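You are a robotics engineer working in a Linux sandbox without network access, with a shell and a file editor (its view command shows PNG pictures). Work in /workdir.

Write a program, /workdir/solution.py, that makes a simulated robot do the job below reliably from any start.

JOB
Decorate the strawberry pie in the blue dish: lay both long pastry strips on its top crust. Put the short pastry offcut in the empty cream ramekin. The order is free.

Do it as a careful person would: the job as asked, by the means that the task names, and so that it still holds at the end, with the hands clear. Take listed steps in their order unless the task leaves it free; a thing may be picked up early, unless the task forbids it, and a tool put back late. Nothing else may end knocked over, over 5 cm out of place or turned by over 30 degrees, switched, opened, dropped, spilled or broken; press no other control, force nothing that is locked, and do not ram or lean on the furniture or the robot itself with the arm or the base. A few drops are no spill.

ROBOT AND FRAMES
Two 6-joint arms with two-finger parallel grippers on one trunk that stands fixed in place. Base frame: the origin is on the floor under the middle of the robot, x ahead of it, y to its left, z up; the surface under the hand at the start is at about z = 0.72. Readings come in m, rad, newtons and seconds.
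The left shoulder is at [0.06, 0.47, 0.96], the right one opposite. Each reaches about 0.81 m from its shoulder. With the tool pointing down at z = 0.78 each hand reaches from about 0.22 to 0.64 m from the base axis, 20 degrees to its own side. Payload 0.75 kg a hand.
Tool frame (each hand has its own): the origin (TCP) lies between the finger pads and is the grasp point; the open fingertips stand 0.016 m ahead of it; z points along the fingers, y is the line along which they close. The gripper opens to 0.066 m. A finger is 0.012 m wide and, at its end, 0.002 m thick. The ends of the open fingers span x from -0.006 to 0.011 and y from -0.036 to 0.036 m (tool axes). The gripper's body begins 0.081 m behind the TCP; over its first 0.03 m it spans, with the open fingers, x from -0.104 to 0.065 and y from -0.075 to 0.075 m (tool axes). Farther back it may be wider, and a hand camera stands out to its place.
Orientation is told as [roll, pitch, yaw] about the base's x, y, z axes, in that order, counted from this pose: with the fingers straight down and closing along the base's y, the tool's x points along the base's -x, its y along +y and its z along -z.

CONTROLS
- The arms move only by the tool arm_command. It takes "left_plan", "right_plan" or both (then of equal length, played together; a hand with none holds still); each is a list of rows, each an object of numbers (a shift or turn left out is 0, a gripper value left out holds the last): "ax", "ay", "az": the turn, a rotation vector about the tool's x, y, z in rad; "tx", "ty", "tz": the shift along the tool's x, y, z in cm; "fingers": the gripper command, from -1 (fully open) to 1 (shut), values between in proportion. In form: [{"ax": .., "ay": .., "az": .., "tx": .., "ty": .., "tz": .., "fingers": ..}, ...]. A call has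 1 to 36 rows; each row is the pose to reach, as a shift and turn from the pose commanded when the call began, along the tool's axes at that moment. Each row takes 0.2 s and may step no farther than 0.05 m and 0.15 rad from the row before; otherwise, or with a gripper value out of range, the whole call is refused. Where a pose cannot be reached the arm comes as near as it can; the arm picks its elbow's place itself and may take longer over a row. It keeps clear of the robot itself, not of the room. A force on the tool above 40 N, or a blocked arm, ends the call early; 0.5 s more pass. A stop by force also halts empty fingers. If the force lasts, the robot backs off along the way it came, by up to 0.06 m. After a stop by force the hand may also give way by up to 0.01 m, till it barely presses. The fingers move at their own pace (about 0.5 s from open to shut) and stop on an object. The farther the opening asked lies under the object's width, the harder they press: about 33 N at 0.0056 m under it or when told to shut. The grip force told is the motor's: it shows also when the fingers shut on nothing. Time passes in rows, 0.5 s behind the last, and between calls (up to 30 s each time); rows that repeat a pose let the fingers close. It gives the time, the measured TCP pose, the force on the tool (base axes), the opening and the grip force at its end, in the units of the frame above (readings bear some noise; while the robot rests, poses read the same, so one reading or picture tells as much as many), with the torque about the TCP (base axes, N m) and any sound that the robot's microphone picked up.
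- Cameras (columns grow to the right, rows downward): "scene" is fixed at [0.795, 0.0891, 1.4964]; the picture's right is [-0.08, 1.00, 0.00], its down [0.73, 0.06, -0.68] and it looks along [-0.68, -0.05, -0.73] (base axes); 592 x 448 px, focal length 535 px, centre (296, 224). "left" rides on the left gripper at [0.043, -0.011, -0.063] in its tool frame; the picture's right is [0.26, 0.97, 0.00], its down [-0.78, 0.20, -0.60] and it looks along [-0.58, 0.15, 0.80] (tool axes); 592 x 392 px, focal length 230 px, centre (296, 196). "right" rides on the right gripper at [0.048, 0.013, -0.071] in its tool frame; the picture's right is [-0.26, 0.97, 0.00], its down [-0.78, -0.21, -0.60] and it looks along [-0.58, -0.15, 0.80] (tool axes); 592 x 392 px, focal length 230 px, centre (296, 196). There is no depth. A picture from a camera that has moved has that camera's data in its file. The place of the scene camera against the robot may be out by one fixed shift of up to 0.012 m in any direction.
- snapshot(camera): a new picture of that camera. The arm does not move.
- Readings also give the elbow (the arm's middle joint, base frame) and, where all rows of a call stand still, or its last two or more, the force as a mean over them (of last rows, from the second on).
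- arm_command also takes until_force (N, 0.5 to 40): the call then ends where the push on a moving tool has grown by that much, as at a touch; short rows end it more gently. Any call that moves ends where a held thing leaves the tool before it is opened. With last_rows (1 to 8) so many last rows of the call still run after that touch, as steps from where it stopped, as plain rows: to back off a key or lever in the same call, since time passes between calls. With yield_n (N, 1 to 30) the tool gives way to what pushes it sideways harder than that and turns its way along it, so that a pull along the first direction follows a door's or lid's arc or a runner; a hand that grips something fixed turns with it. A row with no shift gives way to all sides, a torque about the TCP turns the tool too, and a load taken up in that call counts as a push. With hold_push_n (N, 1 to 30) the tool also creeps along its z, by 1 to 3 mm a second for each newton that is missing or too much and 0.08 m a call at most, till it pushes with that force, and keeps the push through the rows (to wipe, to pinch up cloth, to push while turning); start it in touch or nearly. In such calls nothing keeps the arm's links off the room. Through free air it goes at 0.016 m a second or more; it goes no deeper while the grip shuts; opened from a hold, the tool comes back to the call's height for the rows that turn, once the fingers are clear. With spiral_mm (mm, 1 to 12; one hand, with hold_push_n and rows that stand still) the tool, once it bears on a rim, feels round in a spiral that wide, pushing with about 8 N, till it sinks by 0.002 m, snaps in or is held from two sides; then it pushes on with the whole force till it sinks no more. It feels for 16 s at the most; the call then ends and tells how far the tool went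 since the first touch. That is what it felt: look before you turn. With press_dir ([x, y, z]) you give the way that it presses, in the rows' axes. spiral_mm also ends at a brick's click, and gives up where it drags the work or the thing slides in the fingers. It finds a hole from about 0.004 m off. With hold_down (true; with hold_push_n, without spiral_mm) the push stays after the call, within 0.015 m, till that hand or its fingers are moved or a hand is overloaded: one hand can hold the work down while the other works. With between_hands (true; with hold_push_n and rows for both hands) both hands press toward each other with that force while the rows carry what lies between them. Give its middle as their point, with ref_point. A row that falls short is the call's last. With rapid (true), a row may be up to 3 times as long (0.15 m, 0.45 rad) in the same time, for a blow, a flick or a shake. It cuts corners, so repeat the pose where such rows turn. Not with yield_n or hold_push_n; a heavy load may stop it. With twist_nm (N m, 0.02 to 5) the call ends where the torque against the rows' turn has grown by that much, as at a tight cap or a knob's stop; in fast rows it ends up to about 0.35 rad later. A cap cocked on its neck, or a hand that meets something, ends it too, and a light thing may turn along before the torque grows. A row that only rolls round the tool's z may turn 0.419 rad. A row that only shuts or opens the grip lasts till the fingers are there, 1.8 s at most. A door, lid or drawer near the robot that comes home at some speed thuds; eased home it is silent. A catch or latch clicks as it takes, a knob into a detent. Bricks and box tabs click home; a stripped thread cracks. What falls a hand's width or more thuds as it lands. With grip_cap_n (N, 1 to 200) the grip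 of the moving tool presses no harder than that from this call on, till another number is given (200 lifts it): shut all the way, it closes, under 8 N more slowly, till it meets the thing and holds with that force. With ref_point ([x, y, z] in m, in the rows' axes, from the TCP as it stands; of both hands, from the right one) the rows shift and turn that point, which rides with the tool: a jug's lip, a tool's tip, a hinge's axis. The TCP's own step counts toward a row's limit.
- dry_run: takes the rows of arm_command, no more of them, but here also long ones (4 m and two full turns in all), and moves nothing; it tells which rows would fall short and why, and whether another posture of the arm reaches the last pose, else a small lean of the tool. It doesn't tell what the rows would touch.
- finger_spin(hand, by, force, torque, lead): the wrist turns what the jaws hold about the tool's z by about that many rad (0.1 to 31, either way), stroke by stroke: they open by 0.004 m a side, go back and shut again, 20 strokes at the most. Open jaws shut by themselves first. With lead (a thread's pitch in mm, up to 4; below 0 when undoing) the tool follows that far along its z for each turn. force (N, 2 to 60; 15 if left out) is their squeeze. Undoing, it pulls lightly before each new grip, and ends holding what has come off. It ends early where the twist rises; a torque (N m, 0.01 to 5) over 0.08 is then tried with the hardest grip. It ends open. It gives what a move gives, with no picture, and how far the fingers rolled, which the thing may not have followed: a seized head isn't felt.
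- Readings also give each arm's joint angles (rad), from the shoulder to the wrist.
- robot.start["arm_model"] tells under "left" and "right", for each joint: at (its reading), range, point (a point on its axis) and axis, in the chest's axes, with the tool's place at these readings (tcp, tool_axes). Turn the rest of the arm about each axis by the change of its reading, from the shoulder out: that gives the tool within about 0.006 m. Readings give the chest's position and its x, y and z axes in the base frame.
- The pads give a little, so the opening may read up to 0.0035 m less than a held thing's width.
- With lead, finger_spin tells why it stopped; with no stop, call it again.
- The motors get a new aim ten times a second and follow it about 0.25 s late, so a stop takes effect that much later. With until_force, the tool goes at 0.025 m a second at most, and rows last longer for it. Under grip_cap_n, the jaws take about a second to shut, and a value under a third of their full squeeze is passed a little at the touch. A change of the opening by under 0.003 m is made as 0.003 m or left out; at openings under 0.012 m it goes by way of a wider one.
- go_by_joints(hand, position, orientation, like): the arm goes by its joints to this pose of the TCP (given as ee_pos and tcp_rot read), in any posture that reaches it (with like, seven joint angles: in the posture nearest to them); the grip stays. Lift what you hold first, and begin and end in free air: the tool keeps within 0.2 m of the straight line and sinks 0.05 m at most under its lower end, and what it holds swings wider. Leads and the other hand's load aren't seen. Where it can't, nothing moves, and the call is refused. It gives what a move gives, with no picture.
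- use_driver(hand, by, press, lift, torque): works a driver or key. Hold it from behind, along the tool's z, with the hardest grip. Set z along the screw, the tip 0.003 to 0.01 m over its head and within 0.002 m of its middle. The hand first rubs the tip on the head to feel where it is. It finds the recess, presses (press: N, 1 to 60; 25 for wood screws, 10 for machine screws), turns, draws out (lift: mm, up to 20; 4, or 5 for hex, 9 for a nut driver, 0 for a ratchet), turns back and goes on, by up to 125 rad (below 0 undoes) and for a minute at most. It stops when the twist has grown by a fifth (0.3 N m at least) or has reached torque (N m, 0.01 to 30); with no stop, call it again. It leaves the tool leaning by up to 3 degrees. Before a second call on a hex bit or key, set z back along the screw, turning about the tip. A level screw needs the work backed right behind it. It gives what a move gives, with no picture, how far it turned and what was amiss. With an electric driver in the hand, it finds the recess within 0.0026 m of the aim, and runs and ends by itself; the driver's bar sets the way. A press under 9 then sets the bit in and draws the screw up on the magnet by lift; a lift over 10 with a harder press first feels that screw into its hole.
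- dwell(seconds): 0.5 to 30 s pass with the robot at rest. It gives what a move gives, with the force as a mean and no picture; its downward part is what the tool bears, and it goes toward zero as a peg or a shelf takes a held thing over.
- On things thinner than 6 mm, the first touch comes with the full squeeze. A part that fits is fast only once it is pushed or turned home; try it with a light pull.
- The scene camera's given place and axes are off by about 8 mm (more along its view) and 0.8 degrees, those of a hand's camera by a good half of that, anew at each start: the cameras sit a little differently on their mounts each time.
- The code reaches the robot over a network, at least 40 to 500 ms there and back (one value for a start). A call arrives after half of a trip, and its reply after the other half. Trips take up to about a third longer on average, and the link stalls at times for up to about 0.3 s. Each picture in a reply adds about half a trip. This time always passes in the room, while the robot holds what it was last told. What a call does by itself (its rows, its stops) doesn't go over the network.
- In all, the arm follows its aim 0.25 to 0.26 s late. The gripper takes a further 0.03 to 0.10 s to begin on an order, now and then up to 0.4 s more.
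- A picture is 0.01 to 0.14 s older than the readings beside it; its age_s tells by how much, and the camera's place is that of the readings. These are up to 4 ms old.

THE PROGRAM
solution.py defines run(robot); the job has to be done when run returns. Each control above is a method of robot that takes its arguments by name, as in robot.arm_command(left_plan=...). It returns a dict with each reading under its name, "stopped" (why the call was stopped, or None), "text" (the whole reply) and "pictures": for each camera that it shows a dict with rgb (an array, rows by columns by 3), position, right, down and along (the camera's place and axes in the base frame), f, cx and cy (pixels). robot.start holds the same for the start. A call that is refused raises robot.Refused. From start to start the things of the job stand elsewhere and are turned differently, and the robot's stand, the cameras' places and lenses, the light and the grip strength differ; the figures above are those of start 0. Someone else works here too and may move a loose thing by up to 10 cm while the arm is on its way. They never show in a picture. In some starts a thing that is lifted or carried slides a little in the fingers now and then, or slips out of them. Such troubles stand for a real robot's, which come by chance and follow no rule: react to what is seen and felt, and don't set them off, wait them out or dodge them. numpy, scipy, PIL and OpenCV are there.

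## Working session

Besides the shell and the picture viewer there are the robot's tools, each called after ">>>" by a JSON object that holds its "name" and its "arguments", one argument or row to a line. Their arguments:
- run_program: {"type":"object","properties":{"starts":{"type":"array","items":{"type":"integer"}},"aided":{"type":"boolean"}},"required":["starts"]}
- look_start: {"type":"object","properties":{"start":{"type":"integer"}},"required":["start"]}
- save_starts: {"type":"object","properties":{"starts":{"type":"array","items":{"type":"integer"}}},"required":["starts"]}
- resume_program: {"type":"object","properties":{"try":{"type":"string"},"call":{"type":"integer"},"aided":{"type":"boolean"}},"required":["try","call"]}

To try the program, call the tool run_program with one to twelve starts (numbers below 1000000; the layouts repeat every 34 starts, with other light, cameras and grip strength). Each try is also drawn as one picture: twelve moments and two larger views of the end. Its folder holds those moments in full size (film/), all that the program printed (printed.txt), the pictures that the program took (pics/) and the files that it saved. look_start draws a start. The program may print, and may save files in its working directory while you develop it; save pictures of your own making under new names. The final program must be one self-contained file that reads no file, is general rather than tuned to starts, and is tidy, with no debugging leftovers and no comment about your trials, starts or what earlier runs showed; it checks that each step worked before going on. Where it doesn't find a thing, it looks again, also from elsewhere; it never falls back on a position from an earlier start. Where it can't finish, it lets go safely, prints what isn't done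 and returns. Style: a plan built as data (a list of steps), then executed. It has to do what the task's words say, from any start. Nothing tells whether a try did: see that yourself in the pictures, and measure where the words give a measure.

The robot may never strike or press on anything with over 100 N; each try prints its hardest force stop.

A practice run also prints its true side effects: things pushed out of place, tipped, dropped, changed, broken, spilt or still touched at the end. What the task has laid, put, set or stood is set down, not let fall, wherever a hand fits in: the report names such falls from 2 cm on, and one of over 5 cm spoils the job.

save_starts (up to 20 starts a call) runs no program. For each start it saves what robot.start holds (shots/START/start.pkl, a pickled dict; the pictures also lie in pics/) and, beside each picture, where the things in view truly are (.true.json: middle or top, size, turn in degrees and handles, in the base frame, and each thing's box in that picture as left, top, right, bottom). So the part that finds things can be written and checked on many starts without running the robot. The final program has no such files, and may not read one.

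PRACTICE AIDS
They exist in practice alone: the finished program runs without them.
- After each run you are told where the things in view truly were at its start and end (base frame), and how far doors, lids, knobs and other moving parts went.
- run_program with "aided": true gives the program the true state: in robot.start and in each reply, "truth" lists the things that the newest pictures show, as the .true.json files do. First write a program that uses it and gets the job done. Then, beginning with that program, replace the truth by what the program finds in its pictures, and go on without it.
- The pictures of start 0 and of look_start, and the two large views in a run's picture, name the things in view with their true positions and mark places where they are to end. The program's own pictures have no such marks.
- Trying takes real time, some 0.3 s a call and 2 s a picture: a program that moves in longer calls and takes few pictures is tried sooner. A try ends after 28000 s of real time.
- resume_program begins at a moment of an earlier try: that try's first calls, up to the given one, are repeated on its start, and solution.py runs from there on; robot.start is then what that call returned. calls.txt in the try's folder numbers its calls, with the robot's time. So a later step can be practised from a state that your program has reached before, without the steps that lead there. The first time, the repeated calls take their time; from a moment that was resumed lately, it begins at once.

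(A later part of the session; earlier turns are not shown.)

>>> {"name": "run_program", "arguments": {
  "starts": [43,50,53,57],
  "aided": true
}}

```text
start 43: the program ran to its end; ended at 78 s after 67 calls; force stops 0; side effects: strip is still touched; picture: runs/034_start43/film.png
truly, at the start (base frame, m): pastry offcut middle [0.379, -0.07, 0.722]; ramekin middle [0.275, -0.206, 0.743], turned -97.0 degrees; pastry strip middle [0.349, 0.028, 0.722]; strawberry pie middle [0.372, 0.337, 0.753]; pastry strip middle [0.449, 0.035, 0.722]; pie dish middle [0.372, 0.334, 0.751], turned 0.0 degrees; baking sheet middle [0.39, 0.33, 0.729], turned 0.0 degrees
truly, at the end (base frame, m): pastry offcut middle [0.379, -0.07, 0.722]; ramekin middle [0.275, -0.206, 0.743], turned -97.0 degrees; pastry strip middle [0.347, 0.03, 0.722]; strawberry pie middle [0.372, 0.337, 0.753]; pastry strip middle [0.418, 0.052, 0.733]; pie dish middle [0.372, 0.334, 0.751], turned 0.0 degrees; baking sheet middle [0.39, 0.33, 0.729], turned 0.0 degrees
A up[h6 w12 L74 t7] open[h7 w23 L74 t5] down[h3 w23 L74 t5] lift[h65 w11 L74 t5] miss
B up[h3 w14 L69 t8] open[h8 w25 L69 t10] down[h-0 w25 L66 t5] lift[h61 w13 L67 t63] slip
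calls 68 real 120

start 50: the program ran to its end; ended at 69 s after 68 calls; force stops 0; side effects: none; picture: runs/034_start50/film.png
truly, at the start (base frame, m): pastry offcut middle [0.379, -0.02, 0.722]; ramekin middle [0.237, -0.075, 0.743], turned 63.0 degrees; pastry strip middle [0.349, 0.078, 0.722]; strawberry pie middle [0.372, 0.387, 0.753]; pastry strip middle [0.449, 0.085, 0.722]; pie dish middle [0.372, 0.384, 0.751], turned 0.0 degrees; baking sheet middle [0.39, 0.38, 0.729], turned 0.0 degrees
truly, at the end (base frame, m): pastry offcut middle [0.379, -0.02, 0.722]; ramekin middle [0.237, -0.075, 0.743], turned 63.0 degrees; pastry strip middle [0.346, 0.087, 0.722]; strawberry pie middle [0.372, 0.387, 0.753]; pastry strip middle [0.447, 0.089, 0.722]; pie dish middle [0.372, 0.384, 0.751], turned 0.0 degrees; baking sheet middle [0.39, 0.38, 0.729], turned 0.0 degrees; dough ball middle [0.555, -0.618, 0.753]; pastry board middle [0.55, -0.62, 0.728], turned -88.0 degrees
B up[h8 w12 L68 t14] open[h9 w24 L68 t4] down[h3 w24 L68 t4] lift[h62 w12 L68 t5] miss
A up[h18 w11 L64 t23] open[h19 w22 L74 t5] down[h3 w22 L74 t5] lift[h65 w10 L74 t5] miss
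calls 69 real 99

start 53: the program ran to its end; ended at 83 s after 85 calls; force stops 0; side effects: none; picture: runs/034_start53/film.png
truly, at the start (base frame, m): pastry offcut middle [0.379, -0.07, 0.722]; ramekin middle [0.268, -0.244, 0.743], turned 15.0 degrees; pastry strip middle [0.349, 0.028, 0.722]; strawberry pie middle [0.372, 0.337, 0.753]; pastry strip middle [0.449, 0.035, 0.722]; pie dish middle [0.372, 0.334, 0.751], turned 0.0 degrees; baking sheet middle [0.39, 0.33, 0.729], turned 0.0 degrees
truly, at the end (base frame, m): pastry offcut middle [0.379, -0.07, 0.722]; ramekin middle [0.268, -0.244, 0.743], turned 15.0 degrees; pastry strip middle [0.348, 0.016, 0.722]; strawberry pie middle [0.372, 0.337, 0.753]; pastry strip middle [0.385, 0.338, 0.781]; pie dish middle [0.372, 0.334, 0.751], turned 0.0 degrees; baking sheet middle [0.39, 0.33, 0.729], turned 0.0 degrees
B up[h16 w11 L63 t22] open[h16 w25 L64 t16] down[h2 w25 L57 t7] lift[h60 w13 L53 t70] L46/13 ok
A up[h6 w12 L75 t10] open[h8 w23 L75 t5] down[h1 w23 L75 t5] lift[h64 w10 L75 t5] miss
calls 86 real 168

start 57: the program ran to its end; ended at 69 s after 52 calls; force stops 0; side effects: strip is still touched; picture: runs/034_start57/film.png
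truly, at the start (base frame, m): pastry offcut middle [0.379, -0.07, 0.722]; ramekin middle [0.325, -0.147, 0.743], turned 121.0 degrees; pastry strip middle [0.349, 0.028, 0.722]; strawberry pie middle [0.372, 0.337, 0.753]; pastry strip middle [0.449, 0.035, 0.722]; pie dish middle [0.372, 0.334, 0.751], turned 0.0 degrees; baking sheet middle [0.39, 0.33, 0.729], turned 0.0 degrees
truly, at the end (base frame, m): pastry offcut middle [0.379, -0.07, 0.722]; ramekin middle [0.325, -0.147, 0.743], turned 121.0 degrees; pastry strip middle [0.349, 0.028, 0.722]; strawberry pie middle [0.372, 0.337, 0.753]; pastry strip middle [0.378, 0.333, 0.785]; pie dish middle [0.372, 0.334, 0.751], turned 0.0 degrees; baking sheet middle [0.39, 0.33, 0.729], turned 0.0 degrees
B up[h11 w12 L66 t17] open[h12 w24 L66 t13] down[h3 w24 L70 t9] lift[h58 w12 L52 t65] L39/45 stuck
calls 53 real 182
```

```bash
cd /workdir && ls dev dev/src && wc -l dev/src/* && cat dev/src/a_see.py
```

```text
dev:
bench.sh
bp.py
build.sh
col.py
core.py
crops.py
ed.py
hold.py
lg.py
lib0.py
mine.py
out.py
ov.py
rel.py
res.sh
sheet.py
slat.py
sp.py
src
src_v0
src_v1
src_v2
t_bare.py
t_ctr.py
t_diff.py
t_feat.py
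t_gap.py
t_plan.py
t_ram.py
t_rel.py
t_see.py
t_seq.py
t_shape.py
t_stuck.py
t_touch.py
tab.py
tipcal.py
tipfit.py
tz.py
util.py
view
xt.py

dev/src:
a_see.py
b_arm.py
bench.py
bn.py
c_job.py
m.py
probe.py
v1.py
v2.py
v3.py
v4.py
v5.py
v6.py
v7.py
v8.py
w1.py
w2.py
w3.py
w4.py
w5.py
w6.py
w7.py
x1.py
x1a.py
x2.py
x2a.py
z_dev.py
  352 dev/src/a_see.py
  206 dev/src/b_arm.py
   51 dev/src/bench.py
   79 dev/src/bn.py
  351 dev/src/c_job.py
    1 dev/src/m.py
   31 dev/src/probe.py
   16 dev/src/v1.py
   23 dev/src/v2.py
   13 dev/src/v3.py
    7 dev/src/v4.py
    8 dev/src/v5.py
   10 dev/src/v6.py
    9 dev/src/v7.py
   25 dev/src/v8.py
   19 dev/src/w1.py
   20 dev/src/w2.py
   14 dev/src/w3.py
    5 dev/src/w4.py
    6 dev/src/w5.py
   32 dev/src/w6.py
   16 dev/src/w7.py
   54 dev/src/x1.py
    7 dev/src/x1a.py
   58 dev/src/x2.py
    3 dev/src/x2a.py
   21 dev/src/z_dev.py
 1437 total
"""Lay two pastry strips on the pie's top crust and put the offcut in the cream ramekin.

The scene camera gives a rough map, from which a plan (a list of steps) is built. Each step is
steered and checked with the hand's own camera. After the plan, or after a step that failed, the
table is surveyed anew and whatever is still to do is planned again.

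Units are metres and radians, in the base frame unless the tool's axes are named.
"""
from dataclasses import dataclass, replace

import cv2
import numpy as np
from scipy.ndimage import grey_closing, map_coordinates
from scipy.spatial.transform import Rotation

TABLE = 0.72
PASTRY_TOP = TABLE + 0.003
SLAT_PITCHES = (0.04, 0.065)
TRAVEL_HEIGHT = TABLE + 0.125
CARRY_HEIGHT = TABLE + 0.14  # lets a hanging strip clear the pie's rim
CHECK_HEIGHT = TABLE + 0.07  # lets it clear the table
WORK_AREA = ((0.14, -0.75), (0.95, 0.75))

UP = np.array([0.0, 0.0, 1.0])
POINTING_DOWN = np.diag([-1.0, 1.0, -1.0])
FULL_OPENING = 0.066
# In the tool's axes: the point between the finger ends, and the edge of one finger end (with y
# counted outward from its pad).
TIP = np.array([0.003, 0.0, 0.016])
FINGER_EDGE = np.array([[0.0112, 0.0060, 0.0020], [0.0078, 0.0005, 0.0160],
                        [-0.0019, 0.0004, 0.0165], [-0.0096, 0.0026, 0.0005]])


@dataclass(frozen=True)
class Vessel:
    """A round thing that takes pastry; rim and floor are heights in the base frame."""
    name: str
    radius: float
    rim: float
    floor: float
    foot_radius: float  # 0 where the side differs in colour from the top
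    release: float  # how wide the fingers may open in it
    sway: float  # how far they may sway over it


PIE = Vessel("pie", 0.124, rim=TABLE + 0.054, floor=TABLE + 0.055, foot_radius=0.0, release=0.05, sway=0.024)
RAMEKIN = Vessel("ramekin", 0.0445, rim=TABLE + 0.044, floor=TABLE + 0.006, foot_radius=0.04, release=0.032, sway=0.02)
BARE_TABLE = Vessel("table", 0.0, rim=TABLE, floor=TABLE, foot_radius=0.0, release=0.05, sway=0.024)


@dataclass
class Piece:
    """A piece of pastry that lies loose; it is clear where bare table was seen all round it."""
    xy: np.ndarray
    angle: float
    area: float
    clear: bool
    cells: np.ndarray
    kind: str = None

    @property
    def small(self):
        return self.area < 680e-6

    def section(self, spot, heading):
        """Return the middle and the width of the piece where fingers at a spot close on it."""
        across = direction(heading + np.pi / 2)
        apart = abs((self.cells - spot) @ direction(heading))
        low, high = np.percentile((self.cells[apart < apart.min() + 0.005] - spot) @ across, [5, 95])
        return spot + across * (low + high) / 2, (high - low) / 0.9


# ------------------------------------------------------------------------------------- geometry

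def unit(vectors):
    return vectors / np.linalg.norm(vectors, axis=-1, keepdims=True)


def direction(angle):
    return np.stack([np.cos(angle), np.sin(angle)], axis=-1)


def wrap(angle, period=2 * np.pi):
    return (angle + period / 2) % period - period / 2


def distance(a, b):
    return np.linalg.norm(np.subtract(a, b), axis=-1)


def turn(vector):
    return Rotation.from_rotvec(vector).as_matrix()


def turn_vector(matrix):
    return Rotation.from_matrix(matrix).as_rotvec()


def at_height(xy, z):
    return np.concatenate([xy, np.full(np.shape(xy)[:-1] + (1,), z)], axis=-1)


def grid(*ranges):
    return np.stack(np.meshgrid(*ranges, indexing="ij"), axis=-1)


def spread(half, step):
    return np.arange(-round(half / step), round(half / step) + 1) * step


def around(xy, half):
    return np.asarray(xy) - half, np.asarray(xy) + half


def cells_of(area, step):
    (x0, y0), (x1, y1) = area
    return grid(np.arange(x0, x1, step), np.arange(y0, y1, step))


def disc(diameter, step):
    size = int(diameter / step) | 1
    return cv2.getStructuringElement(cv2.MORPH_ELLIPSE, (size, size))


def grow(mask, by, step):
    return cv2.dilate(mask.astype(np.uint8), disc(2 * by, step)) > 0


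# --------------------------------------------------------------------------------------- seeing

class View:
    """A picture with its camera's pose, split into lightness, yellowness and redness."""

    def __init__(self, picture):
        self.rgb = np.asarray(picture["rgb"], np.uint8)
        self.position = np.array(picture["position"], float)
        self.axes = np.column_stack([picture[name] for name in ("right", "down", "along")])
        self.focal = picture["f"]
        self.centre = np.array([picture["cx"], picture["cy"]]) - 0.5
        smooth = cv2.GaussianBlur(self.rgb.astype(np.float32), (0, 0), 0.7)
        red, green, blue = cv2.split(np.log(smooth + 10))
        self.light = smooth.mean(axis=2) / max(np.percentile(smooth.mean(axis=2), 95), 1.0)
        self.yellow = green - blue
        self.red = red - green - np.percentile((red - green)[self.light > 0.4], 15)  # less the colour cast

    def swing(self, rotation, pivot):
        self.position = pivot + rotation @ (self.position - pivot)
        self.axes = rotation @ self.axes

    def pixels(self, points):
        local = (points - self.position) @ self.axes
        return self.centre + self.focal * local[..., :2] / np.maximum(local[..., 2:], 1e-4)

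    def rays(self, pixels):
        return unit(at_height((pixels - self.centre) / self.focal, 1.0) @ self.axes.T)

    def sample(self, image, points, outside=0.0):
        return read_pixels(image, self.pixels(points), outside)


def read_pixels(image, pixels, outside=0.0):
    return map_coordinates(image, [pixels[..., 1], pixels[..., 0]], order=1, cval=outside)


def fit_camera_mount(view, tcp, axes, opening):
    """Find how far a hand camera sits from its told place, from where it sees the finger ends.

    Returns the shift in the tool's axes and how clearly the fingers stood out (0 to 1).
    """
    shares = np.linspace(0.1, 0.9, 9)[:, None]
    points, normals = [], []
    for side in (-1, 1):
        edge = tcp + ((FINGER_EDGE + [0, opening / 2, 0]) * [1, side, 1]) @ axes.T
        for start, end in zip(edge, edge[1:]):
            along = unit(view.pixels(end) - view.pixels(start))
            points.extend(start + shares * (end - start))
            normals.extend([side * np.array([-along[1], along[0]])] * len(shares))
    points, normals = np.array(points), np.array(normals)
    shade = np.log(view.light + 0.05)
    best = np.zeros(3)
    for half, step, band in ((0.012, 0.001, 2.5), (0.0015, 0.00025, 1.2)):
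        across = spread(half, step)
        shifts = best + grid(across, across, 2 * across).reshape(-1, 3) @ view.axes.T
        pixels = view.pixels(points - shifts[:, None])
        contrast = read_pixels(shade, pixels + band * normals) - read_pixels(shade, pixels - band * normals)
        scores = np.tanh(contrast).mean(axis=1)
        best = shifts[scores.argmax()]
    return axes.T @ best, scores.max()


def fit_table_tilt(view):
    """Return the turn that makes the table level in this view, or None if too little of it shows.

    The gaps between the slats are parallel, which gives the slope along them, and evenly
    spaced, which gives the slope across them.
    """
    lines = cv2.createLineSegmentDetector().detect(cv2.cvtColor(view.rgb, cv2.COLOR_RGB2GRAY))[0]
    if lines is None:
        return None
    ends = lines.reshape(-1, 2, 2)
    rays = view.rays(ends)
    lengths, middles = distance(ends[:, 0], ends[:, 1]), unit(rays.sum(axis=1))
    height = view.position[2] - TABLE
    near = (lengths > 18) & (-middles[:, 2] > height / np.hypot(height, 0.38))
    if near.sum() < 12:
        return None
    lengths, middles, normals = lengths[near], middles[near], unit(np.cross(rays[near, 0], rays[near, 1]))

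    def agreement(ways):
        miss = (ways @ normals.T) / np.sqrt(1.001 - (ways @ middles.T) ** 2)
        return np.exp(-(miss / 0.012) ** 2)

    bearing, slope = grid(np.arange(0, np.pi, 0.009), spread(0.2, 0.009)).reshape(-1, 2).T
    ways = unit(np.column_stack([direction(bearing), slope]))
    along = ways[(agreement(ways) @ lengths).argmax()]
    for _ in range(4):
        along = np.linalg.eigh((normals.T * agreement(along) * lengths ** 2) @ normals)[1][:, 0]
    gaps = agreement(along) > 0.2
    if gaps.sum() < 12 or lengths[gaps].sum() < 1500:
        return None

    across = unit(np.cross(UP, along))
    up = np.cross(along, across)
    angles = np.arctan2(middles[gaps] @ across, -middles[gaps] @ up)
    dark_side = np.sign(np.cross(normals[gaps], middles[gaps]) @ along)
    weights = np.sqrt(lengths[gaps]) / np.sqrt(lengths[gaps]).sum()
    slope, pitch = grid(spread(0.2, 0.002), np.geomspace(*SLAT_PITCHES, 150)).reshape(-1, 2).T
    phases = np.exp(2j * np.pi * height * np.tan(angles - slope[:, None]) / pitch[:, None])
    evenness = sum(np.abs(phases @ (weights * (dark_side == side))) for side in (-1, 1))
    if evenness.max() < 0.85:
        return None
    slope = slope[evenness.argmax()]
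    return turn(np.cross(up * np.cos(slope) - across * np.sin(slope), UP))


def room_from_gaps(view, places):
    """Tell how far each of some neighbouring places lies from the middle of a gap between slats."""
    middle, steps = places.mean(axis=0), spread(0.1, 0.001)
    ways = direction(np.radians(np.arange(0, 180, 1.5)))
    frames = np.stack([ways, ways[:, ::-1] * [-1, 1]], axis=1)
    points = middle + grid(steps, spread(0.08, 0.008)) @ frames[:, None]
    shade = np.log(view.sample(view.light, at_height(points, TABLE)) + 0.05)
    depths = np.minimum(grey_closing(shade, (1, 13, 1)) - shade, 0.7).mean(axis=2)
    best = depths.var(axis=1).argmax()
    pitches = np.linspace(*SLAT_PITCHES, 100)
    waves = np.exp(2j * np.pi * steps / pitches[:, None]) @ np.maximum(depths[best] - np.median(depths[best]), 0) ** 2
    pitch, wave = pitches[abs(waves).argmax()], waves[abs(waves).argmax()]
    return abs(wrap((places - middle) @ ways[best] - np.angle(wave) / (2 * np.pi) * pitch, pitch))


def find_pieces(view, area, step):
    """Find the loose pastry in an area: small patches, yellower than the plain top around them."""
    cells = cells_of(area, step)
    points = at_height(cells, PASTRY_TOP)
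    light, yellow, red = (view.sample(image, points) for image in (view.light, view.yellow, view.red))
    seen = light > 0.16
    if not seen.any():
        return []
    usual = np.median(yellow[seen])
    coded = np.clip(np.where(seen, yellow - usual, 0) * 400 + 128, 0, 255).astype(np.uint8)
    ground = usual + (cv2.medianBlur(coded, int(0.05 / step) | 1).astype(float) - 128) / 400
    excess = yellow - ground
    pastry = (seen & (excess > 0.09) & (red < 0.35)).astype(np.uint8)
    cores = cv2.morphologyEx(pastry, cv2.MORPH_OPEN, disc(0.005, step))
    count, labels = cv2.connectedComponents(pastry & cv2.dilate(cores, disc(0.018, step)))
    candidates = []
    for label in range(1, count):
        patch = (labels == label) & (cores > 0)
        size = patch.sum() * step ** 2
        if 190e-6 < size < 1700e-6 and np.median(excess[patch]) > 0.115:
            offsets = cells[patch] - cells[patch].mean(axis=0)
            axis = np.linalg.eigh(offsets.T @ offsets)[1][:, 1]
            length, width = np.ptp(offsets @ axis) + step, np.ptp(offsets @ [-axis[1], axis[0]]) + step
            if 0.016 < length < 0.11 and width < 0.05 and 0.0065 < size / length < 0.026:
                candidates.append((patch, np.arctan2(axis[1], axis[0]), size))
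    taken = grow(np.isin(labels, [labels[patch][0] for patch, _, _ in candidates]) & (cores > 0), 0.004, step)
    pieces = []
    for patch, angle, size in candidates:
        ring = grow(patch, 0.014, step) & ~taken
        plain = ring & seen & (yellow < np.median(yellow[patch]) - 0.08) & (red < np.median(red[patch]) + 0.1)
        if plain.sum() > max(0.8 * (ring & seen).sum(), 0.3 * ring.sum()):
            on_table = 0.9 < np.median(light[ring]) / np.median(light[patch]) < 1.3
            clear = on_table and plain.sum() > 0.92 * ring.sum()
            pieces.append(Piece(cells[patch].mean(axis=0), angle, size, clear, cells[patch]))
    return pieces


def find_bare_table(view, near, step):
    """Return the places around a piece of pastry that have 6 cm of bare table on every side."""
    cells = cells_of(around(near, 0.4), step)
    points = at_height(cells, TABLE)
    light, yellow, red = (view.sample(image, points) for image in (view.light, view.yellow, view.red))
    sample = (abs(distance(cells, near) - 0.04) < 0.015) & (light > 0.16)
    bare = (light > 0.45 * np.median(light[sample])) & (yellow < np.median(yellow[sample]) + 0.06) \
        & (red < np.median(red[sample]) + 0.06)
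    bare = cv2.morphologyEx(bare.astype(np.uint8), cv2.MORPH_CLOSE, disc(0.016, step))
    return cells[cv2.erode(bare, disc(0.12, step), borderValue=0) > 0]


def pastry_at_fingers(view, tcp, axes):
    """Mark the square millimetres right beside the finger ends that have the colour of pastry."""
    points = tcp + grid(np.linspace(0.007, 0.018, 12), spread(0.018, 0.001), [0.017]).reshape(-1, 3) @ axes.T
    table = np.median(view.yellow[view.light > 0.7])
    return (view.sample(view.yellow, points) > table + 0.1) & (view.sample(view.light, points) > 0.12)


def floor_points(vessel, xy, radius):
    """Return one point for each square millimetre of a vessel's floor around a place."""
    cells = cells_of(around(xy, radius), 0.001)
    return at_height(cells[distance(cells, xy) < radius], vessel.floor)


def shows_in_ramekin(view, xy):
    """Tell if a patch of the ramekin's floor is more orange than the rest, as pastry is."""
    orange = view.sample(view.yellow + view.red, floor_points(RAMEKIN, xy, 0.028))
    return (orange > np.median(orange) + 0.08).sum() > 60


def shows_on_pie(before, after, xy):
    """Tell if the crust has changed around a place; a strip differs from it only by its shading."""
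    points = floor_points(PIE, xy, 0.05)
    change = np.log((after.sample(after.light, points) + 0.05) / (before.sample(before.light, points) + 0.05))
    return (abs(change - np.median(change)) > 0.07).sum() > 80


def outline_scores(view, vessel, centres, band):
    """Tell for each centre how well a yellowish outline of the vessel's shape stands there."""
    normals = direction(np.linspace(0, 2 * np.pi, 48, endpoint=False))
    edge = centres[:, None] + vessel.radius * normals
    if vessel.foot_radius:
        eye, scale = view.position[:2], (view.position[2] - vessel.rim) / (view.position[2] - TABLE)
        foot = eye + (centres[:, None] + vessel.foot_radius * normals - eye) * scale
        edge = np.where(((foot - edge) * normals).sum(axis=-1, keepdims=True) > 0, foot, edge)
    lit = np.where((view.light > 0.2) & (view.red < 0.35), view.yellow, np.nan)
    surroundings = lit if vessel.foot_radius else view.yellow
    inside, middle, outside = (view.sample(image, at_height(edge + offset * normals, vessel.rim), np.nan)
                               for image, offset in ((lit, -band), (lit, -0.5 * vessel.radius), (surroundings, band)))
    contrast = np.tanh((np.fmin(inside, middle + 0.03) - outside) / 0.12)
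    seen = ~np.isnan(inside + outside)
    return np.where(seen, contrast, 0).sum(axis=1) / np.maximum(seen.sum(axis=1), 0.35 * len(normals)) \
        * (0.7 + 0.3 * seen.mean(axis=1))


def find_vessel(view, vessel, area, least_score=0.45):
    """Return the middle of the pie or the ramekin within an area, or None."""
    band = 0.003 + 0.05 * vessel.radius
    centres = cells_of(area, 0.006).reshape(-1, 2)
    best = centres[outline_scores(view, vessel, centres, band + 0.002).argmax()]
    centres = cells_of(around(best, 0.008), 0.001).reshape(-1, 2)
    scores = outline_scores(view, vessel, centres, band)
    top = scores > scores.max() - 0.03
    return centres[top].mean(axis=0) if scores.max() > least_score else None
```

```bash
cd /workdir && cat dev/src/b_arm.py
```

```text
# ------------------------------------------------------------------------------------- reaching

SHOULDERS = {"left": np.array([0.06, 0.47, 0.96]), "right": np.array([0.06, -0.47, 0.96])}
PARKING = {"left": np.array([0.27, 0.40, 0.97]), "right": np.array([0.27, -0.40, 0.97])}
PLATFORM_FRONT, PLATFORM_TOP = 0.18, 0.833
EASY_REACH, FULL_REACH = 0.545, 0.592
LEVEL_LEAN = 0.03  # the finger ends are level at this lean
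# In the tool's axes: the wrist, and the outermost corners of the gripper's body.
WRIST = np.array([0.0, 0.0, -0.2])
BODY = np.array([[x, side * y, z] for side in (-1, 1) for x, y, z in (
    (0.03, 0.075, -0.075), (-0.03, 0.075, -0.075), (0.065, 0.025, -0.07), (-0.12, 0.025, -0.081))])
HEADINGS = np.radians(np.arange(0, 360, 10))
LEANS = np.radians(np.arange(-22, 47, 2))


@dataclass(frozen=True)
class Stance:
    """How a hand stands: the fingers close across the heading and lean forward along it."""
    heading: float
    lean: float
    strain: float = 0.0


def tool_axes(heading, lean):
    angles = np.stack(np.broadcast_arrays(np.negative(lean), heading), axis=-1)
    return Rotation.from_euler("yz", angles).as_matrix() @ POINTING_DOWN


def bearing(hand, xy):
    offset = np.asarray(xy)[..., :2] - SHOULDERS[hand][:2]
    return np.arctan2(offset[..., 1], offset[..., 0])


def strain(hand, tip, headings, leans, vessels):
    """Rate how hard stances are at a place: 0 is easy, infinite is out of reach or in collision."""
    axes = tool_axes(headings, leans)
    reach = distance(tip + axes @ (WRIST - TIP), SHOULDERS[hand])
    roll = abs(wrap(headings - bearing(hand, tip)))
    body = tip + (BODY - TIP) @ axes.transpose(0, 2, 1)
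    room = np.minimum(body[..., 2] - TABLE, np.maximum(body[..., 0] - PLATFORM_FRONT, body[..., 2] - PLATFORM_TOP))
    for vessel, xy in vessels.items():
        room = np.minimum(room, np.maximum(distance(body[..., :2], xy) - vessel.radius - 0.015,
                                           body[..., 2] - vessel.rim - 0.013))
    room = room.min(axis=1)
    slant = abs(leans - LEVEL_LEAN)  # even a slight one leaves the pinch to the fingers' corners
    cost = (np.maximum(reach - EASY_REACH, 0) / 0.03) ** 2 + 3 * np.tanh(slant / 0.1) + (slant / 0.25) ** 2 \
        + (roll / 2) ** 2 + (np.maximum(0.03 - room, 0) / 0.01) ** 2
    return np.where((reach < FULL_REACH) & (room > 0.004) & (roll < 2.6), cost, np.inf)


def best_stance(hand, tip, vessels, headings=HEADINGS, penalties=0.0):
    """Choose the easiest stance at a place from among some headings, each with its penalty."""
    index, leans = grid(np.arange(len(headings)), LEANS).reshape(-1, 2).T
    headings, penalties = (np.broadcast_to(values, len(headings))[index.astype(int)] for values in (headings, penalties))
    costs = strain(hand, tip, headings, leans, vessels) + penalties
    best, outward = costs.argmin(), bearing(hand, tip)
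    return Stance(outward + wrap(headings[best] - outward), leans[best], costs[best])


def gripping_stance(hand, piece, vessels):
    """Choose the stance for taking a piece across its width; the short offcut allows some skew."""
    skews = np.radians([-20, -10, 0, 10, 20] if piece.kind == "offcut" else [0])
    headings = np.concatenate([piece.angle + skews, piece.angle + np.pi + skews])
    return best_stance(hand, at_height(piece.xy, TABLE), vessels, headings, np.tile((skews / 0.2) ** 2, 2))


def grip_row(opening):
    return {"fingers": float(1 - 2 * opening / FULL_OPENING)}


class Setback(Exception):
    """A step did not work, so the table has to be surveyed again."""


class Arm:
    """One arm with its hand and camera. The joints are soft, so every move goes by the readings."""

    def __init__(self, robot, hand):
        self.robot, self.hand = robot, hand
        self.reading = robot.start
        self.error = np.eye(3)
        self.stance = Stance(0.0, 0.0)
        self.home = self.tip
        self.load = None
        shift, quality = fit_camera_mount(View(robot.start["pictures"][hand]), self.tcp, self.axes, self.opening)
        self.mount = shift if quality > 0.35 else np.zeros(3)
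        self.look(robot.start["pictures"][hand])

    @property
    def tcp(self):
        return np.array(self.reading[f"{self.hand}_ee_pos"])

    @property
    def read_axes(self):
        return Rotation.from_euler("xyz", self.reading[f"{self.hand}_tcp_rot"]).as_matrix() @ POINTING_DOWN

    @property
    def axes(self):
        """The tool's true axes: the read ones, with the error that the camera has shown."""
        return self.read_axes @ self.error

    @property
    def tip(self):
        return self.tcp + self.axes @ TIP

    @property
    def opening(self):
        return self.reading[f"{self.hand}_gripper_width"]

    def look(self, picture=None, level=True):
        """Take a picture, and level both it and the tool's axes by the table where that shows."""
        view = View(picture or self.robot.snapshot(camera=self.hand)["pictures"][self.hand])
        view.position += self.read_axes @ self.mount
        view.swing(self.axes @ self.read_axes.T, self.tcp)
        tilt = fit_table_tilt(view) if level else None
        if tilt is not None:
            error = self.read_axes.T @ tilt @ self.axes
            if np.linalg.norm(turn_vector(error)) < 0.16:
                self.error = error
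                view.swing(tilt, self.tcp)
        return view

    def play(self, rows):
        """Run rows; soft pastry comes and goes in the grip's sense, so only other stops count."""
        self.reading = self.robot.arm_command(**{f"{self.hand}_plan": rows})
        if self.reading["stopped"] and "left the tool" not in self.reading["stopped"]:
            raise Setback(f"the {self.hand} hand ran into something")

    def row(self, shift, twist=(0, 0, 0), opening=None):
        """Write a shift (base axes) and a turn (tool axes) of the aim as a row."""
        values = np.r_[100 * self.read_axes.T @ shift, twist].tolist()
        return dict(zip(("tx", "ty", "tz", "ax", "ay", "az"), values), **({} if opening is None else grip_row(opening)))

    def command(self, shift, twist=np.zeros(3), pace=0.03, opening=None):
        """Shift and turn the aim by at most `pace` in each row."""
        count = max(1, np.linalg.norm(shift) / pace, np.linalg.norm(twist) / min(0.14, 5 * pace))
        count = min(int(np.ceil(count)), 36)
        self.play([self.row(share * shift, share * twist, opening) for share in np.arange(1, count + 1) / count])

    def move(self, tip, stance=None, within=0.01, pace=0.03, opening=None):
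        """Take the finger ends straight to a place, and make up for what the soft joints leave."""
        stance = stance or self.stance
        if abs(stance.heading - self.stance.heading) > 2.4:
            halfway = Stance((stance.heading + self.stance.heading) / 2, (stance.lean + self.stance.lean) / 2)
            self.move((tip + self.tip) / 2, halfway, 0.05, pace, opening)
        self.stance = stance
        axes = tool_axes(stance.heading, stance.lean)
        for _ in range(4):
            twist = self.error @ turn_vector(self.axes.T @ axes)
            if distance(tip, self.tip) < within and np.linalg.norm(twist) < 0.02 + 2 * within:
                return
            self.command(tip - axes @ TIP - self.tcp, twist, pace, opening)
        if distance(tip, self.tip) > within + 0.02:
            raise Setback(f"the {self.hand} hand did not get to {np.round(tip, 2)}")

    def rise(self, height, pace=0.03):
        """Draw the hand back along its fingers, but no more than upward, to at least that height."""
        gain = height - self.tip[2]
        if gain > 0.015:
            back = min(gain, 0.08) * np.tan(self.stance.lean) * direction(self.stance.heading)
            self.move(at_height(self.tip[:2] - back, height), within=0.015, pace=pace)

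    def travel(self, tip, stance, pace=0.03, opening=None):
        """Go to a place over the top of everything that stands on the table."""
        self.rise(TRAVEL_HEIGHT, pace)
        if distance(tip[:2], self.tip[:2]) > 0.04 or abs(stance.heading - self.stance.heading) > 0.3:
            self.move(at_height(tip[:2], max(tip[2], TRAVEL_HEIGHT)), stance, 0.025, pace, opening)
        self.move(tip, stance, pace=pace, opening=opening)

    def lower(self, xy, height):
        """Creep down over a place, to a height or till the fingers are held up; tell if they were."""
        axes = tool_axes(self.stance.heading, self.stance.lean)
        stalls = 0
        for _ in range(40):
            before = self.tip
            if before[2] < height + 0.0015:
                break
            sideways = np.clip(0.7 * (xy - before[:2]), -0.004, 0.004) * (stalls == 0)
            down = np.clip(0.6 * (before[2] - max(height, TABLE + 0.003)), 0.002, 0.01)
            self.command(np.r_[sideways, -down], 0.3 * self.error @ turn_vector(self.axes.T @ axes))
            stalls = stalls + 1 if before[2] - self.tip[2] < 0.0005 else 0
            if stalls >= (2 if self.tip[2] < max(height, TABLE) + 0.007 else 8):
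                return True
        return False

    def set_opening(self, opening):
        for _ in range(2):
            if abs(self.opening - opening) > 0.002:
                self.play([grip_row(opening)] * 2)

    def sway(self, reach):
        """Swing the hand from side to side, which pulls off pastry that clings to a finger."""
        self.play([{"ty": 100 * reach * side} for side in (1, 1, -1, -1) * 7] + [{}])

    def has_pastry(self):
        """Tell if pastry hangs at the fingers; it has to show against three patches of the table."""
        pastry = True
        for shift in (None, 0.03 * direction(self.stance.heading + np.pi / 2), 0.02 * direction(self.stance.heading)):
            if shift is not None:
                self.command(at_height(-shift, 0.0), pace=0.015)
            pastry = pastry & pastry_at_fingers(self.look(level=False), self.tcp, self.axes)
            if pastry.sum() < 12:
                return False
        return True
```

```bash
cd /workdir && cat dev/src/c_job.py
```

```text
# ---------------------------------------------------------------------------------------- steps

GOALS = {"offcut": RAMEKIN, "strip": PIE}
WANTED = {"offcut": 1, "strip": 2}
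ROUNDS, SETBACKS_PER_KIND, RELEASE_TRIES = 8, 4, 3
# Where the left hand looks for what the scene camera does not show; the right hand mirrors it.
LOOKOUTS = np.array([[0.28, 0.14, TABLE + 0.2], [0.28, 0.42, TABLE + 0.2], [0.45, 0.2, TABLE + 0.2]])
HOVER_HEIGHTS = (0.11, 0.04)
APPROACH_OPENING = 0.026
PINCH_OFFSET = 0.005
UNLOAD = 0.005
SQUEEZE = 0.004  # a harder pinch frays the pastry and makes it cling
LANES = (0.03, -0.03, 0.0, 0.06, -0.06)  # beside the middle of the pie, one for each strip set down
SWAY_HEIGHTS = (0.035, 0.05)
# A hanging strip is drawn out flat as it comes down: (distance from its place, height).
LAYING_PATH = ((0.02, 0.048), (0.004, 0.028), (0.0, 0.016))
UPRIGHT = Stance(0.0, 0.0)


@dataclass(frozen=True)
class Step:
    """One entry of the plan: a method of Job, the hand, and the piece as it lies or is to lie."""
    action: str
    hand: str
    piece: Piece


@dataclass(frozen=True)
class Load:
    """What a hand holds: the piece as it lay, and how far ahead of its middle it is pinched."""
    piece: Piece
    offset: float


class Job:
    def __init__(self, robot):
        self.robot = robot
        self.arms = {hand: Arm(robot, hand) for hand in SHOULDERS}
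        self.scene = View(robot.start["pictures"]["scene"])
        self.vessels = {}
        self.loose = []
        self.laid = dict.fromkeys(WANTED, 0)
        self.setbacks = dict.fromkeys(WANTED, 0)
        self.lanes = list(LANES)
        self.lane_heading = None

    # ---- surveying

    def look_at_scene(self):
        self.scene = View(self.robot.snapshot(camera="scene")["pictures"]["scene"])
        return self.scene

    def take_in(self, view, area, least_score):
        """Add to the map what a view shows within an area and the map still lacks."""
        for vessel in {PIE, RAMEKIN} - set(self.vessels):
            xy = find_vessel(view, vessel, area, least_score)
            if xy is not None:
                self.vessels[vessel] = xy
        taken = [(xy, vessel.radius + 0.01) for vessel, xy in self.vessels.items()]
        taken += [(piece.xy, 0.055) for piece in self.loose]
        self.loose += [piece for piece in find_pieces(view, area, 0.0015)
                       if piece.clear and all(distance(piece.xy, xy) > radius for xy, radius in taken)]

    def map_is_complete(self):
        missing = sum(WANTED.values()) - sum(self.laid.values())
        return missing == 0 or len(self.vessels) == 2 and len(self.loose) >= missing

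    def survey(self):
        """Map the vessels and the loose pastry; the hands look about if something is missing."""
        for arm in self.arms.values():
            arm.travel(arm.home, UPRIGHT, opening=FULL_OPENING)
        self.vessels, self.loose = {}, []
        self.take_in(self.look_at_scene(), WORK_AREA, 0.45)
        for lookout in LOOKOUTS:
            for hand, arm in self.arms.items():
                if not self.map_is_complete():
                    self.clear_way_for(hand)
                    arm.travel(lookout * np.sign(SHOULDERS[hand]), UPRIGHT)
                    self.take_in(arm.look(), around(arm.tip[:2] + [0.1, 0], 0.24), 0.6)
        self.name_pieces()

    def name_pieces(self):
        """Tell the offcut from the strips, and take back the count of any piece that lies loose."""
        self.loose = sorted(self.loose, key=lambda piece: piece.area)[-sum(WANTED.values()):]
        if self.loose:
            signs = (self.loose[0].small, not self.laid["offcut"], len(self.loose) > WANTED["strip"] - self.laid["strip"])
            kinds = ["offcut"] * int(sum(signs) >= 2) + ["strip"] * WANTED["strip"]
            self.loose = [replace(piece, kind=kind) for piece, kind in zip(self.loose, kinds)]
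        for kind, wanted in WANTED.items():
            self.laid[kind] = min(self.laid[kind], wanted - sum(piece.kind == kind for piece in self.loose))

    # ---- planning

    def plan(self):
        pieces = [piece for piece in self.loose if self.setbacks[piece.kind] < SETBACKS_PER_KIND]
        return [step for piece in sorted(pieces, key=lambda piece: self.setbacks[piece.kind]) for step in self.route(piece)]

    def route(self, piece):
        """Return the easiest steps that take a piece to its goal, or none if there is no way."""
        goal = GOALS[piece.kind]
        if goal not in self.vessels:
            return []
        taking = {hand: gripping_stance(hand, piece, self.vessels).strain for hand in self.arms}
        laying = {hand: best_stance(hand, at_height(self.vessels[goal], goal.floor), self.vessels).strain
                  for hand in self.arms}
        hand = min(self.arms, key=lambda hand: taking[hand] + laying[hand])
        if np.isfinite(taking[hand] + laying[hand]):
            return [Step("pick_up", hand, piece), Step("lay_in_goal", hand, piece)]
        giver, taker = min(taking, key=taking.get), min(laying, key=laying.get)
        passed = self.passing_place(piece, giver, taker) if np.isfinite(taking[giver] + laying[taker]) else None
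        if passed is None:
            return []
        return [Step("pick_up", giver, piece), Step("lay_on_table", giver, passed),
                Step("pick_up", taker, passed), Step("lay_in_goal", taker, passed)]

    def passing_place(self, piece, giver, taker):
        """Find how to lay a piece on the bare table so that both hands reach it."""
        spots = find_bare_table(self.scene, piece.xy, 0.004)
        farther = np.maximum(*(distance(spots, shoulder[:2]) for shoulder in SHOULDERS.values()))
        options = [replace(piece, xy=xy, angle=angle)
                   for xy in spots[np.argsort(farther)[:120:6]] for angle in HEADINGS[:len(HEADINGS) // 2]]
        costs = [self.laying_stance(giver, option).strain + gripping_stance(taker, option, self.vessels).strain
                 for option in options]
        return options[np.argmin(costs)] if np.isfinite(costs).any() else None

    def laying_stance(self, hand, piece):
        return best_stance(hand, at_height(piece.xy, TABLE), self.vessels, [piece.angle, piece.angle + np.pi])

    # ---- acting

    def execute(self, step):
        try:
            self.clear_way_for(step.hand)
            getattr(self, step.action)(self.arms[step.hand], step.piece)
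        except Setback:
            self.setbacks[step.piece.kind] += 1
            raise

    def clear_way_for(self, hand):
        for other, arm in self.arms.items():
            if other != hand and distance(arm.tip, PARKING[other]) > 0.03:
                arm.travel(PARKING[other], UPRIGHT)

    def put_back_loads(self):
        for arm in self.arms.values():
            if arm.load:
                self.lay_on_table(arm, arm.load.piece)

    # ---- taking a piece

    def see_piece(self, view, piece, within):
        """Find a piece again: one of its size within that distance, or else any right at its place."""
        def unlike(other):
            return other.small != (piece.kind == "offcut")

        found = [other for other in find_pieces(view, around(piece.xy, within + 0.06), 0.0007)
                 if distance(other.xy, piece.xy) < (min(within, 0.035) if unlike(other) or not other.clear else within)]
        best = min(found, key=lambda other: distance(other.xy, piece.xy) + 0.1 * unlike(other), default=None)
        return best and replace(best, kind=piece.kind)

    def hover_over_piece(self, arm, piece):
        """Come down over a piece by stages, finding it anew each time; return it and the last view."""
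        stage = 0
        for _ in range(7):
            stance = gripping_stance(arm.hand, piece, self.vessels)
            if not np.isfinite(stance.strain):
                raise Setback(f"the {piece.kind} is out of the {arm.hand} hand's reach")
            height = HOVER_HEIGHTS[stage]
            tip = at_height(piece.xy - (height * np.tan(stance.lean) + 0.01) * direction(stance.heading), TABLE + height)
            if stage == 0 or abs(stance.heading - arm.stance.heading) > 0.6:
                arm.travel(tip, stance, opening=APPROACH_OPENING)
            else:
                arm.move(tip, stance, 0.006)
            view = arm.look()
            seen = self.see_piece(view, piece, 0.145)
            if seen is None and stage == 0:
                break
            steady = seen is not None and distance(seen.xy, piece.xy) < (0.025 if stage else 0.06)
            piece = seen or piece
            if steady and stage:
                return piece, view
            stage = int(steady)
        raise Setback(f"the {piece.kind} is not where it was")

    def pick_up(self, arm, piece):
        """Pinch a piece across its width and lift it, a little tighter after each miss."""
        for misses in range(3):
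            piece, offset, width = self.straddle(arm, piece)
            slant = min(abs(arm.stance.lean - LEVEL_LEAN) / 0.15, 1.0)
            arm.set_opening(max(width - SQUEEZE - 0.002 * slant - 0.0007 * misses, 0.005))
            arm.load = Load(piece, offset)
            arm.command((CHECK_HEIGHT - TABLE) * UP, pace=0.01)
            if arm.has_pastry():
                return
            arm.load = None
        raise Setback(f"the {piece.kind} did not come up")

    def straddle(self, arm, piece):
        """Stand the fingers on the table on both sides of a piece.

        Returns the piece as last seen, how far ahead of its middle they stand, and its width there.
        """
        piece, view = self.hover_over_piece(arm, piece)
        ahead = direction(arm.stance.heading)
        offset = 0.0
        if piece.kind == "strip":
            # Just off the middle, so that one end hangs lower, and away from the gap under it.
            offsets = spread(0.016, 0.001)
            offset = -np.copysign(PINCH_OFFSET, offsets[room_from_gaps(view, piece.xy + offsets[:, None] * ahead).argmin()])
        spot = piece.xy + (offset + 0.005 * np.sin(arm.stance.lean)) * ahead
        arm.move(at_height(spot, TABLE + 0.016), within=0.005, pace=0.015)
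        close_up = self.see_piece(arm.look(level=False), piece, 0.02) or piece
        spot, width = close_up.section(spot, arm.stance.heading)
        if not arm.lower(spot, TABLE - 0.012) or arm.tip[2] > TABLE + 0.012:
            raise Setback("the fingers did not come to rest on the table")
        arm.command(UNLOAD * UP)  # only takes the weight off the fingers, as the joints are soft
        return piece, offset, width

    # ---- laying it down

    def see_vessel(self, arm, vessel, level):
        """Find a vessel again from the hand, or else with the scene camera; tell if the hand saw it."""
        xy = find_vessel(arm.look(level=level), vessel, around(self.vessels[vessel], 0.14))
        from_hand = xy is not None
        if not from_hand:
            xy = find_vessel(self.look_at_scene(), vessel, WORK_AREA)
        if xy is None:
            raise Setback(f"the {vessel.name} is not where it was")
        self.vessels[vessel] = xy
        return from_hand

    def hover_over_vessel(self, arm, vessel):
        """Bring the hand over the place in a vessel that the next piece gets, and return that place."""
        heights = [CARRY_HEIGHT] if vessel is PIE else [TRAVEL_HEIGHT, vessel.rim + 0.035, vessel.rim + 0.012]
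        stage = 0
        for _ in range(10):
            before, stance = self.place_in(arm, vessel)
            arm.rise(heights[stage], 0.02)
            arm.move(at_height(before, heights[stage]), stance, 0.008, 0.025)
            from_hand = self.see_vessel(arm, vessel, level=vessel is not PIE and stage < 2)
            xy, _ = self.place_in(arm, vessel)
            if not from_hand or distance(before, xy) > 0.045:
                stage = 0
            elif stage + 1 < len(heights):
                stage += 1
            elif vessel is PIE or distance(before, xy) < 0.006:
                return xy
        raise Setback(f"the {arm.hand} hand did not get over the {vessel.name}")

    def place_in(self, arm, vessel):
        """Return the place and the stance for the next piece; the strips lie side by side."""
        xy, headings = self.vessels[vessel], HEADINGS
        if vessel is PIE:
            if self.lane_heading is None:
                self.lane_heading = self.easiest_stance(arm, at_height(xy, vessel.floor), headings).heading
            xy = xy + self.lanes[0] * direction(self.lane_heading + np.pi / 2)
            headings = self.lane_heading + np.array([0, np.pi])
        return xy, self.easiest_stance(arm, at_height(xy, vessel.floor), headings)

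    def easiest_stance(self, arm, tip, headings):
        stance = best_stance(arm.hand, tip, self.vessels, headings, (wrap(headings - arm.stance.heading) / 1.5) ** 2)
        if not np.isfinite(stance.strain):
            raise Setback(f"the {arm.hand} hand does not reach {np.round(tip, 2)}")
        return stance

    def lay_in_goal(self, arm, piece):
        """Set the load down in its goal till it leaves the fingers, and see that it lies there."""
        vessel = GOALS[piece.kind]
        before = self.look_at_scene()
        for _ in range(RELEASE_TRIES):
            xy = self.hover_over_vessel(arm, vessel)
            self.set_down(arm, xy, vessel)
            arrived = vessel is RAMEKIN and shows_in_ramekin(arm.look(level=False), xy)
            if self.has_let_go(arm):
                break
        else:
            raise Setback(f"the {piece.kind} clings to the fingers")
        if vessel is PIE:
            self.lanes.append(self.lanes.pop(0))
            arrived = shows_on_pie(before, self.look_at_scene(), xy)
        if not arrived:
            raise Setback(f"the {piece.kind} does not show at the {vessel.name}")
        self.laid[piece.kind] += 1

    def lay_on_table(self, arm, piece):
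        """Lay the load on the middle of a slat, as near as can be to how the piece is to lie."""
        stance = self.laying_stance(arm.hand, piece)
        for _ in range(RELEASE_TRIES):
            arm.travel(at_height(piece.xy, CHECK_HEIGHT), stance, 0.02)
            places = cells_of(around(piece.xy, 0.028), 0.002).reshape(-1, 2)
            xy = places[(room_from_gaps(arm.look(), places) - 0.2 * distance(places, piece.xy)).argmax()]
            self.set_down(arm, xy, BARE_TABLE)
            arm.load = Load(piece, arm.load.offset)
            if self.has_let_go(arm):
                return
        raise Setback(f"the {piece.kind} clings to the fingers")

    def set_down(self, arm, xy, vessel):
        """Lower the load till it lies on a vessel's floor or on the table, and work free of it."""
        floor = vessel.floor
        ahead, offset = direction(arm.stance.heading), arm.load.offset
        spot = xy + offset * ahead
        if offset:
            first, *others = [at_height(spot - np.sign(offset) * back * ahead, floor + height) for back, height in LAYING_PATH]
            arm.move(first, within=0.006, pace=0.02)
            for waypoint in others:
                arm.command(waypoint - arm.tip, pace=0.006)
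        elif vessel is BARE_TABLE:
            arm.move(at_height(spot, floor + 0.03), within=0.006, pace=0.02)
        arm.lower(spot, floor + 0.006 + 0.005 * abs(np.sin(arm.stance.lean)))
        if arm.tip[2] > floor + 0.025:
            raise Setback("the fingers were held up on their way down")
        arm.set_opening(vessel.release)
        for height in SWAY_HEIGHTS:
            arm.move(at_height(spot, max(floor + height, vessel.rim + 0.012)), within=0.005, pace=0.01)
            arm.sway(vessel.sway)

    def has_let_go(self, arm):
        """Check that the fingers are empty, low over the bare table where the load lay."""
        piece = arm.load.piece
        if distance(arm.tip[:2], piece.xy) > 0.04:
            arm.rise(CARRY_HEIGHT)
        stance = gripping_stance(arm.hand, piece, self.vessels)
        arm.travel(at_height(piece.xy, CHECK_HEIGHT), stance, opening=0.02)
        if arm.has_pastry():
            return False
        arm.load = None
        return True

    def report(self):
        for kind, wanted in WANTED.items():
            if self.laid[kind] < wanted:
                print(f"Not done: {wanted - self.laid[kind]} of {wanted} {kind}(s) not placed at the {GOALS[kind].name}.")


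def run(robot):
    job = Job(robot)
    for rounds_left in reversed(range(ROUNDS + 1)):
        try:
            job.put_back_loads()
            job.survey()
            plan = job.plan() if rounds_left else []
            if not plan:
                break
            for step in plan:
                job.execute(step)
        except (Setback, robot.Refused) as setback:
            print(f"Setback: {setback}.")
    job.report()
```

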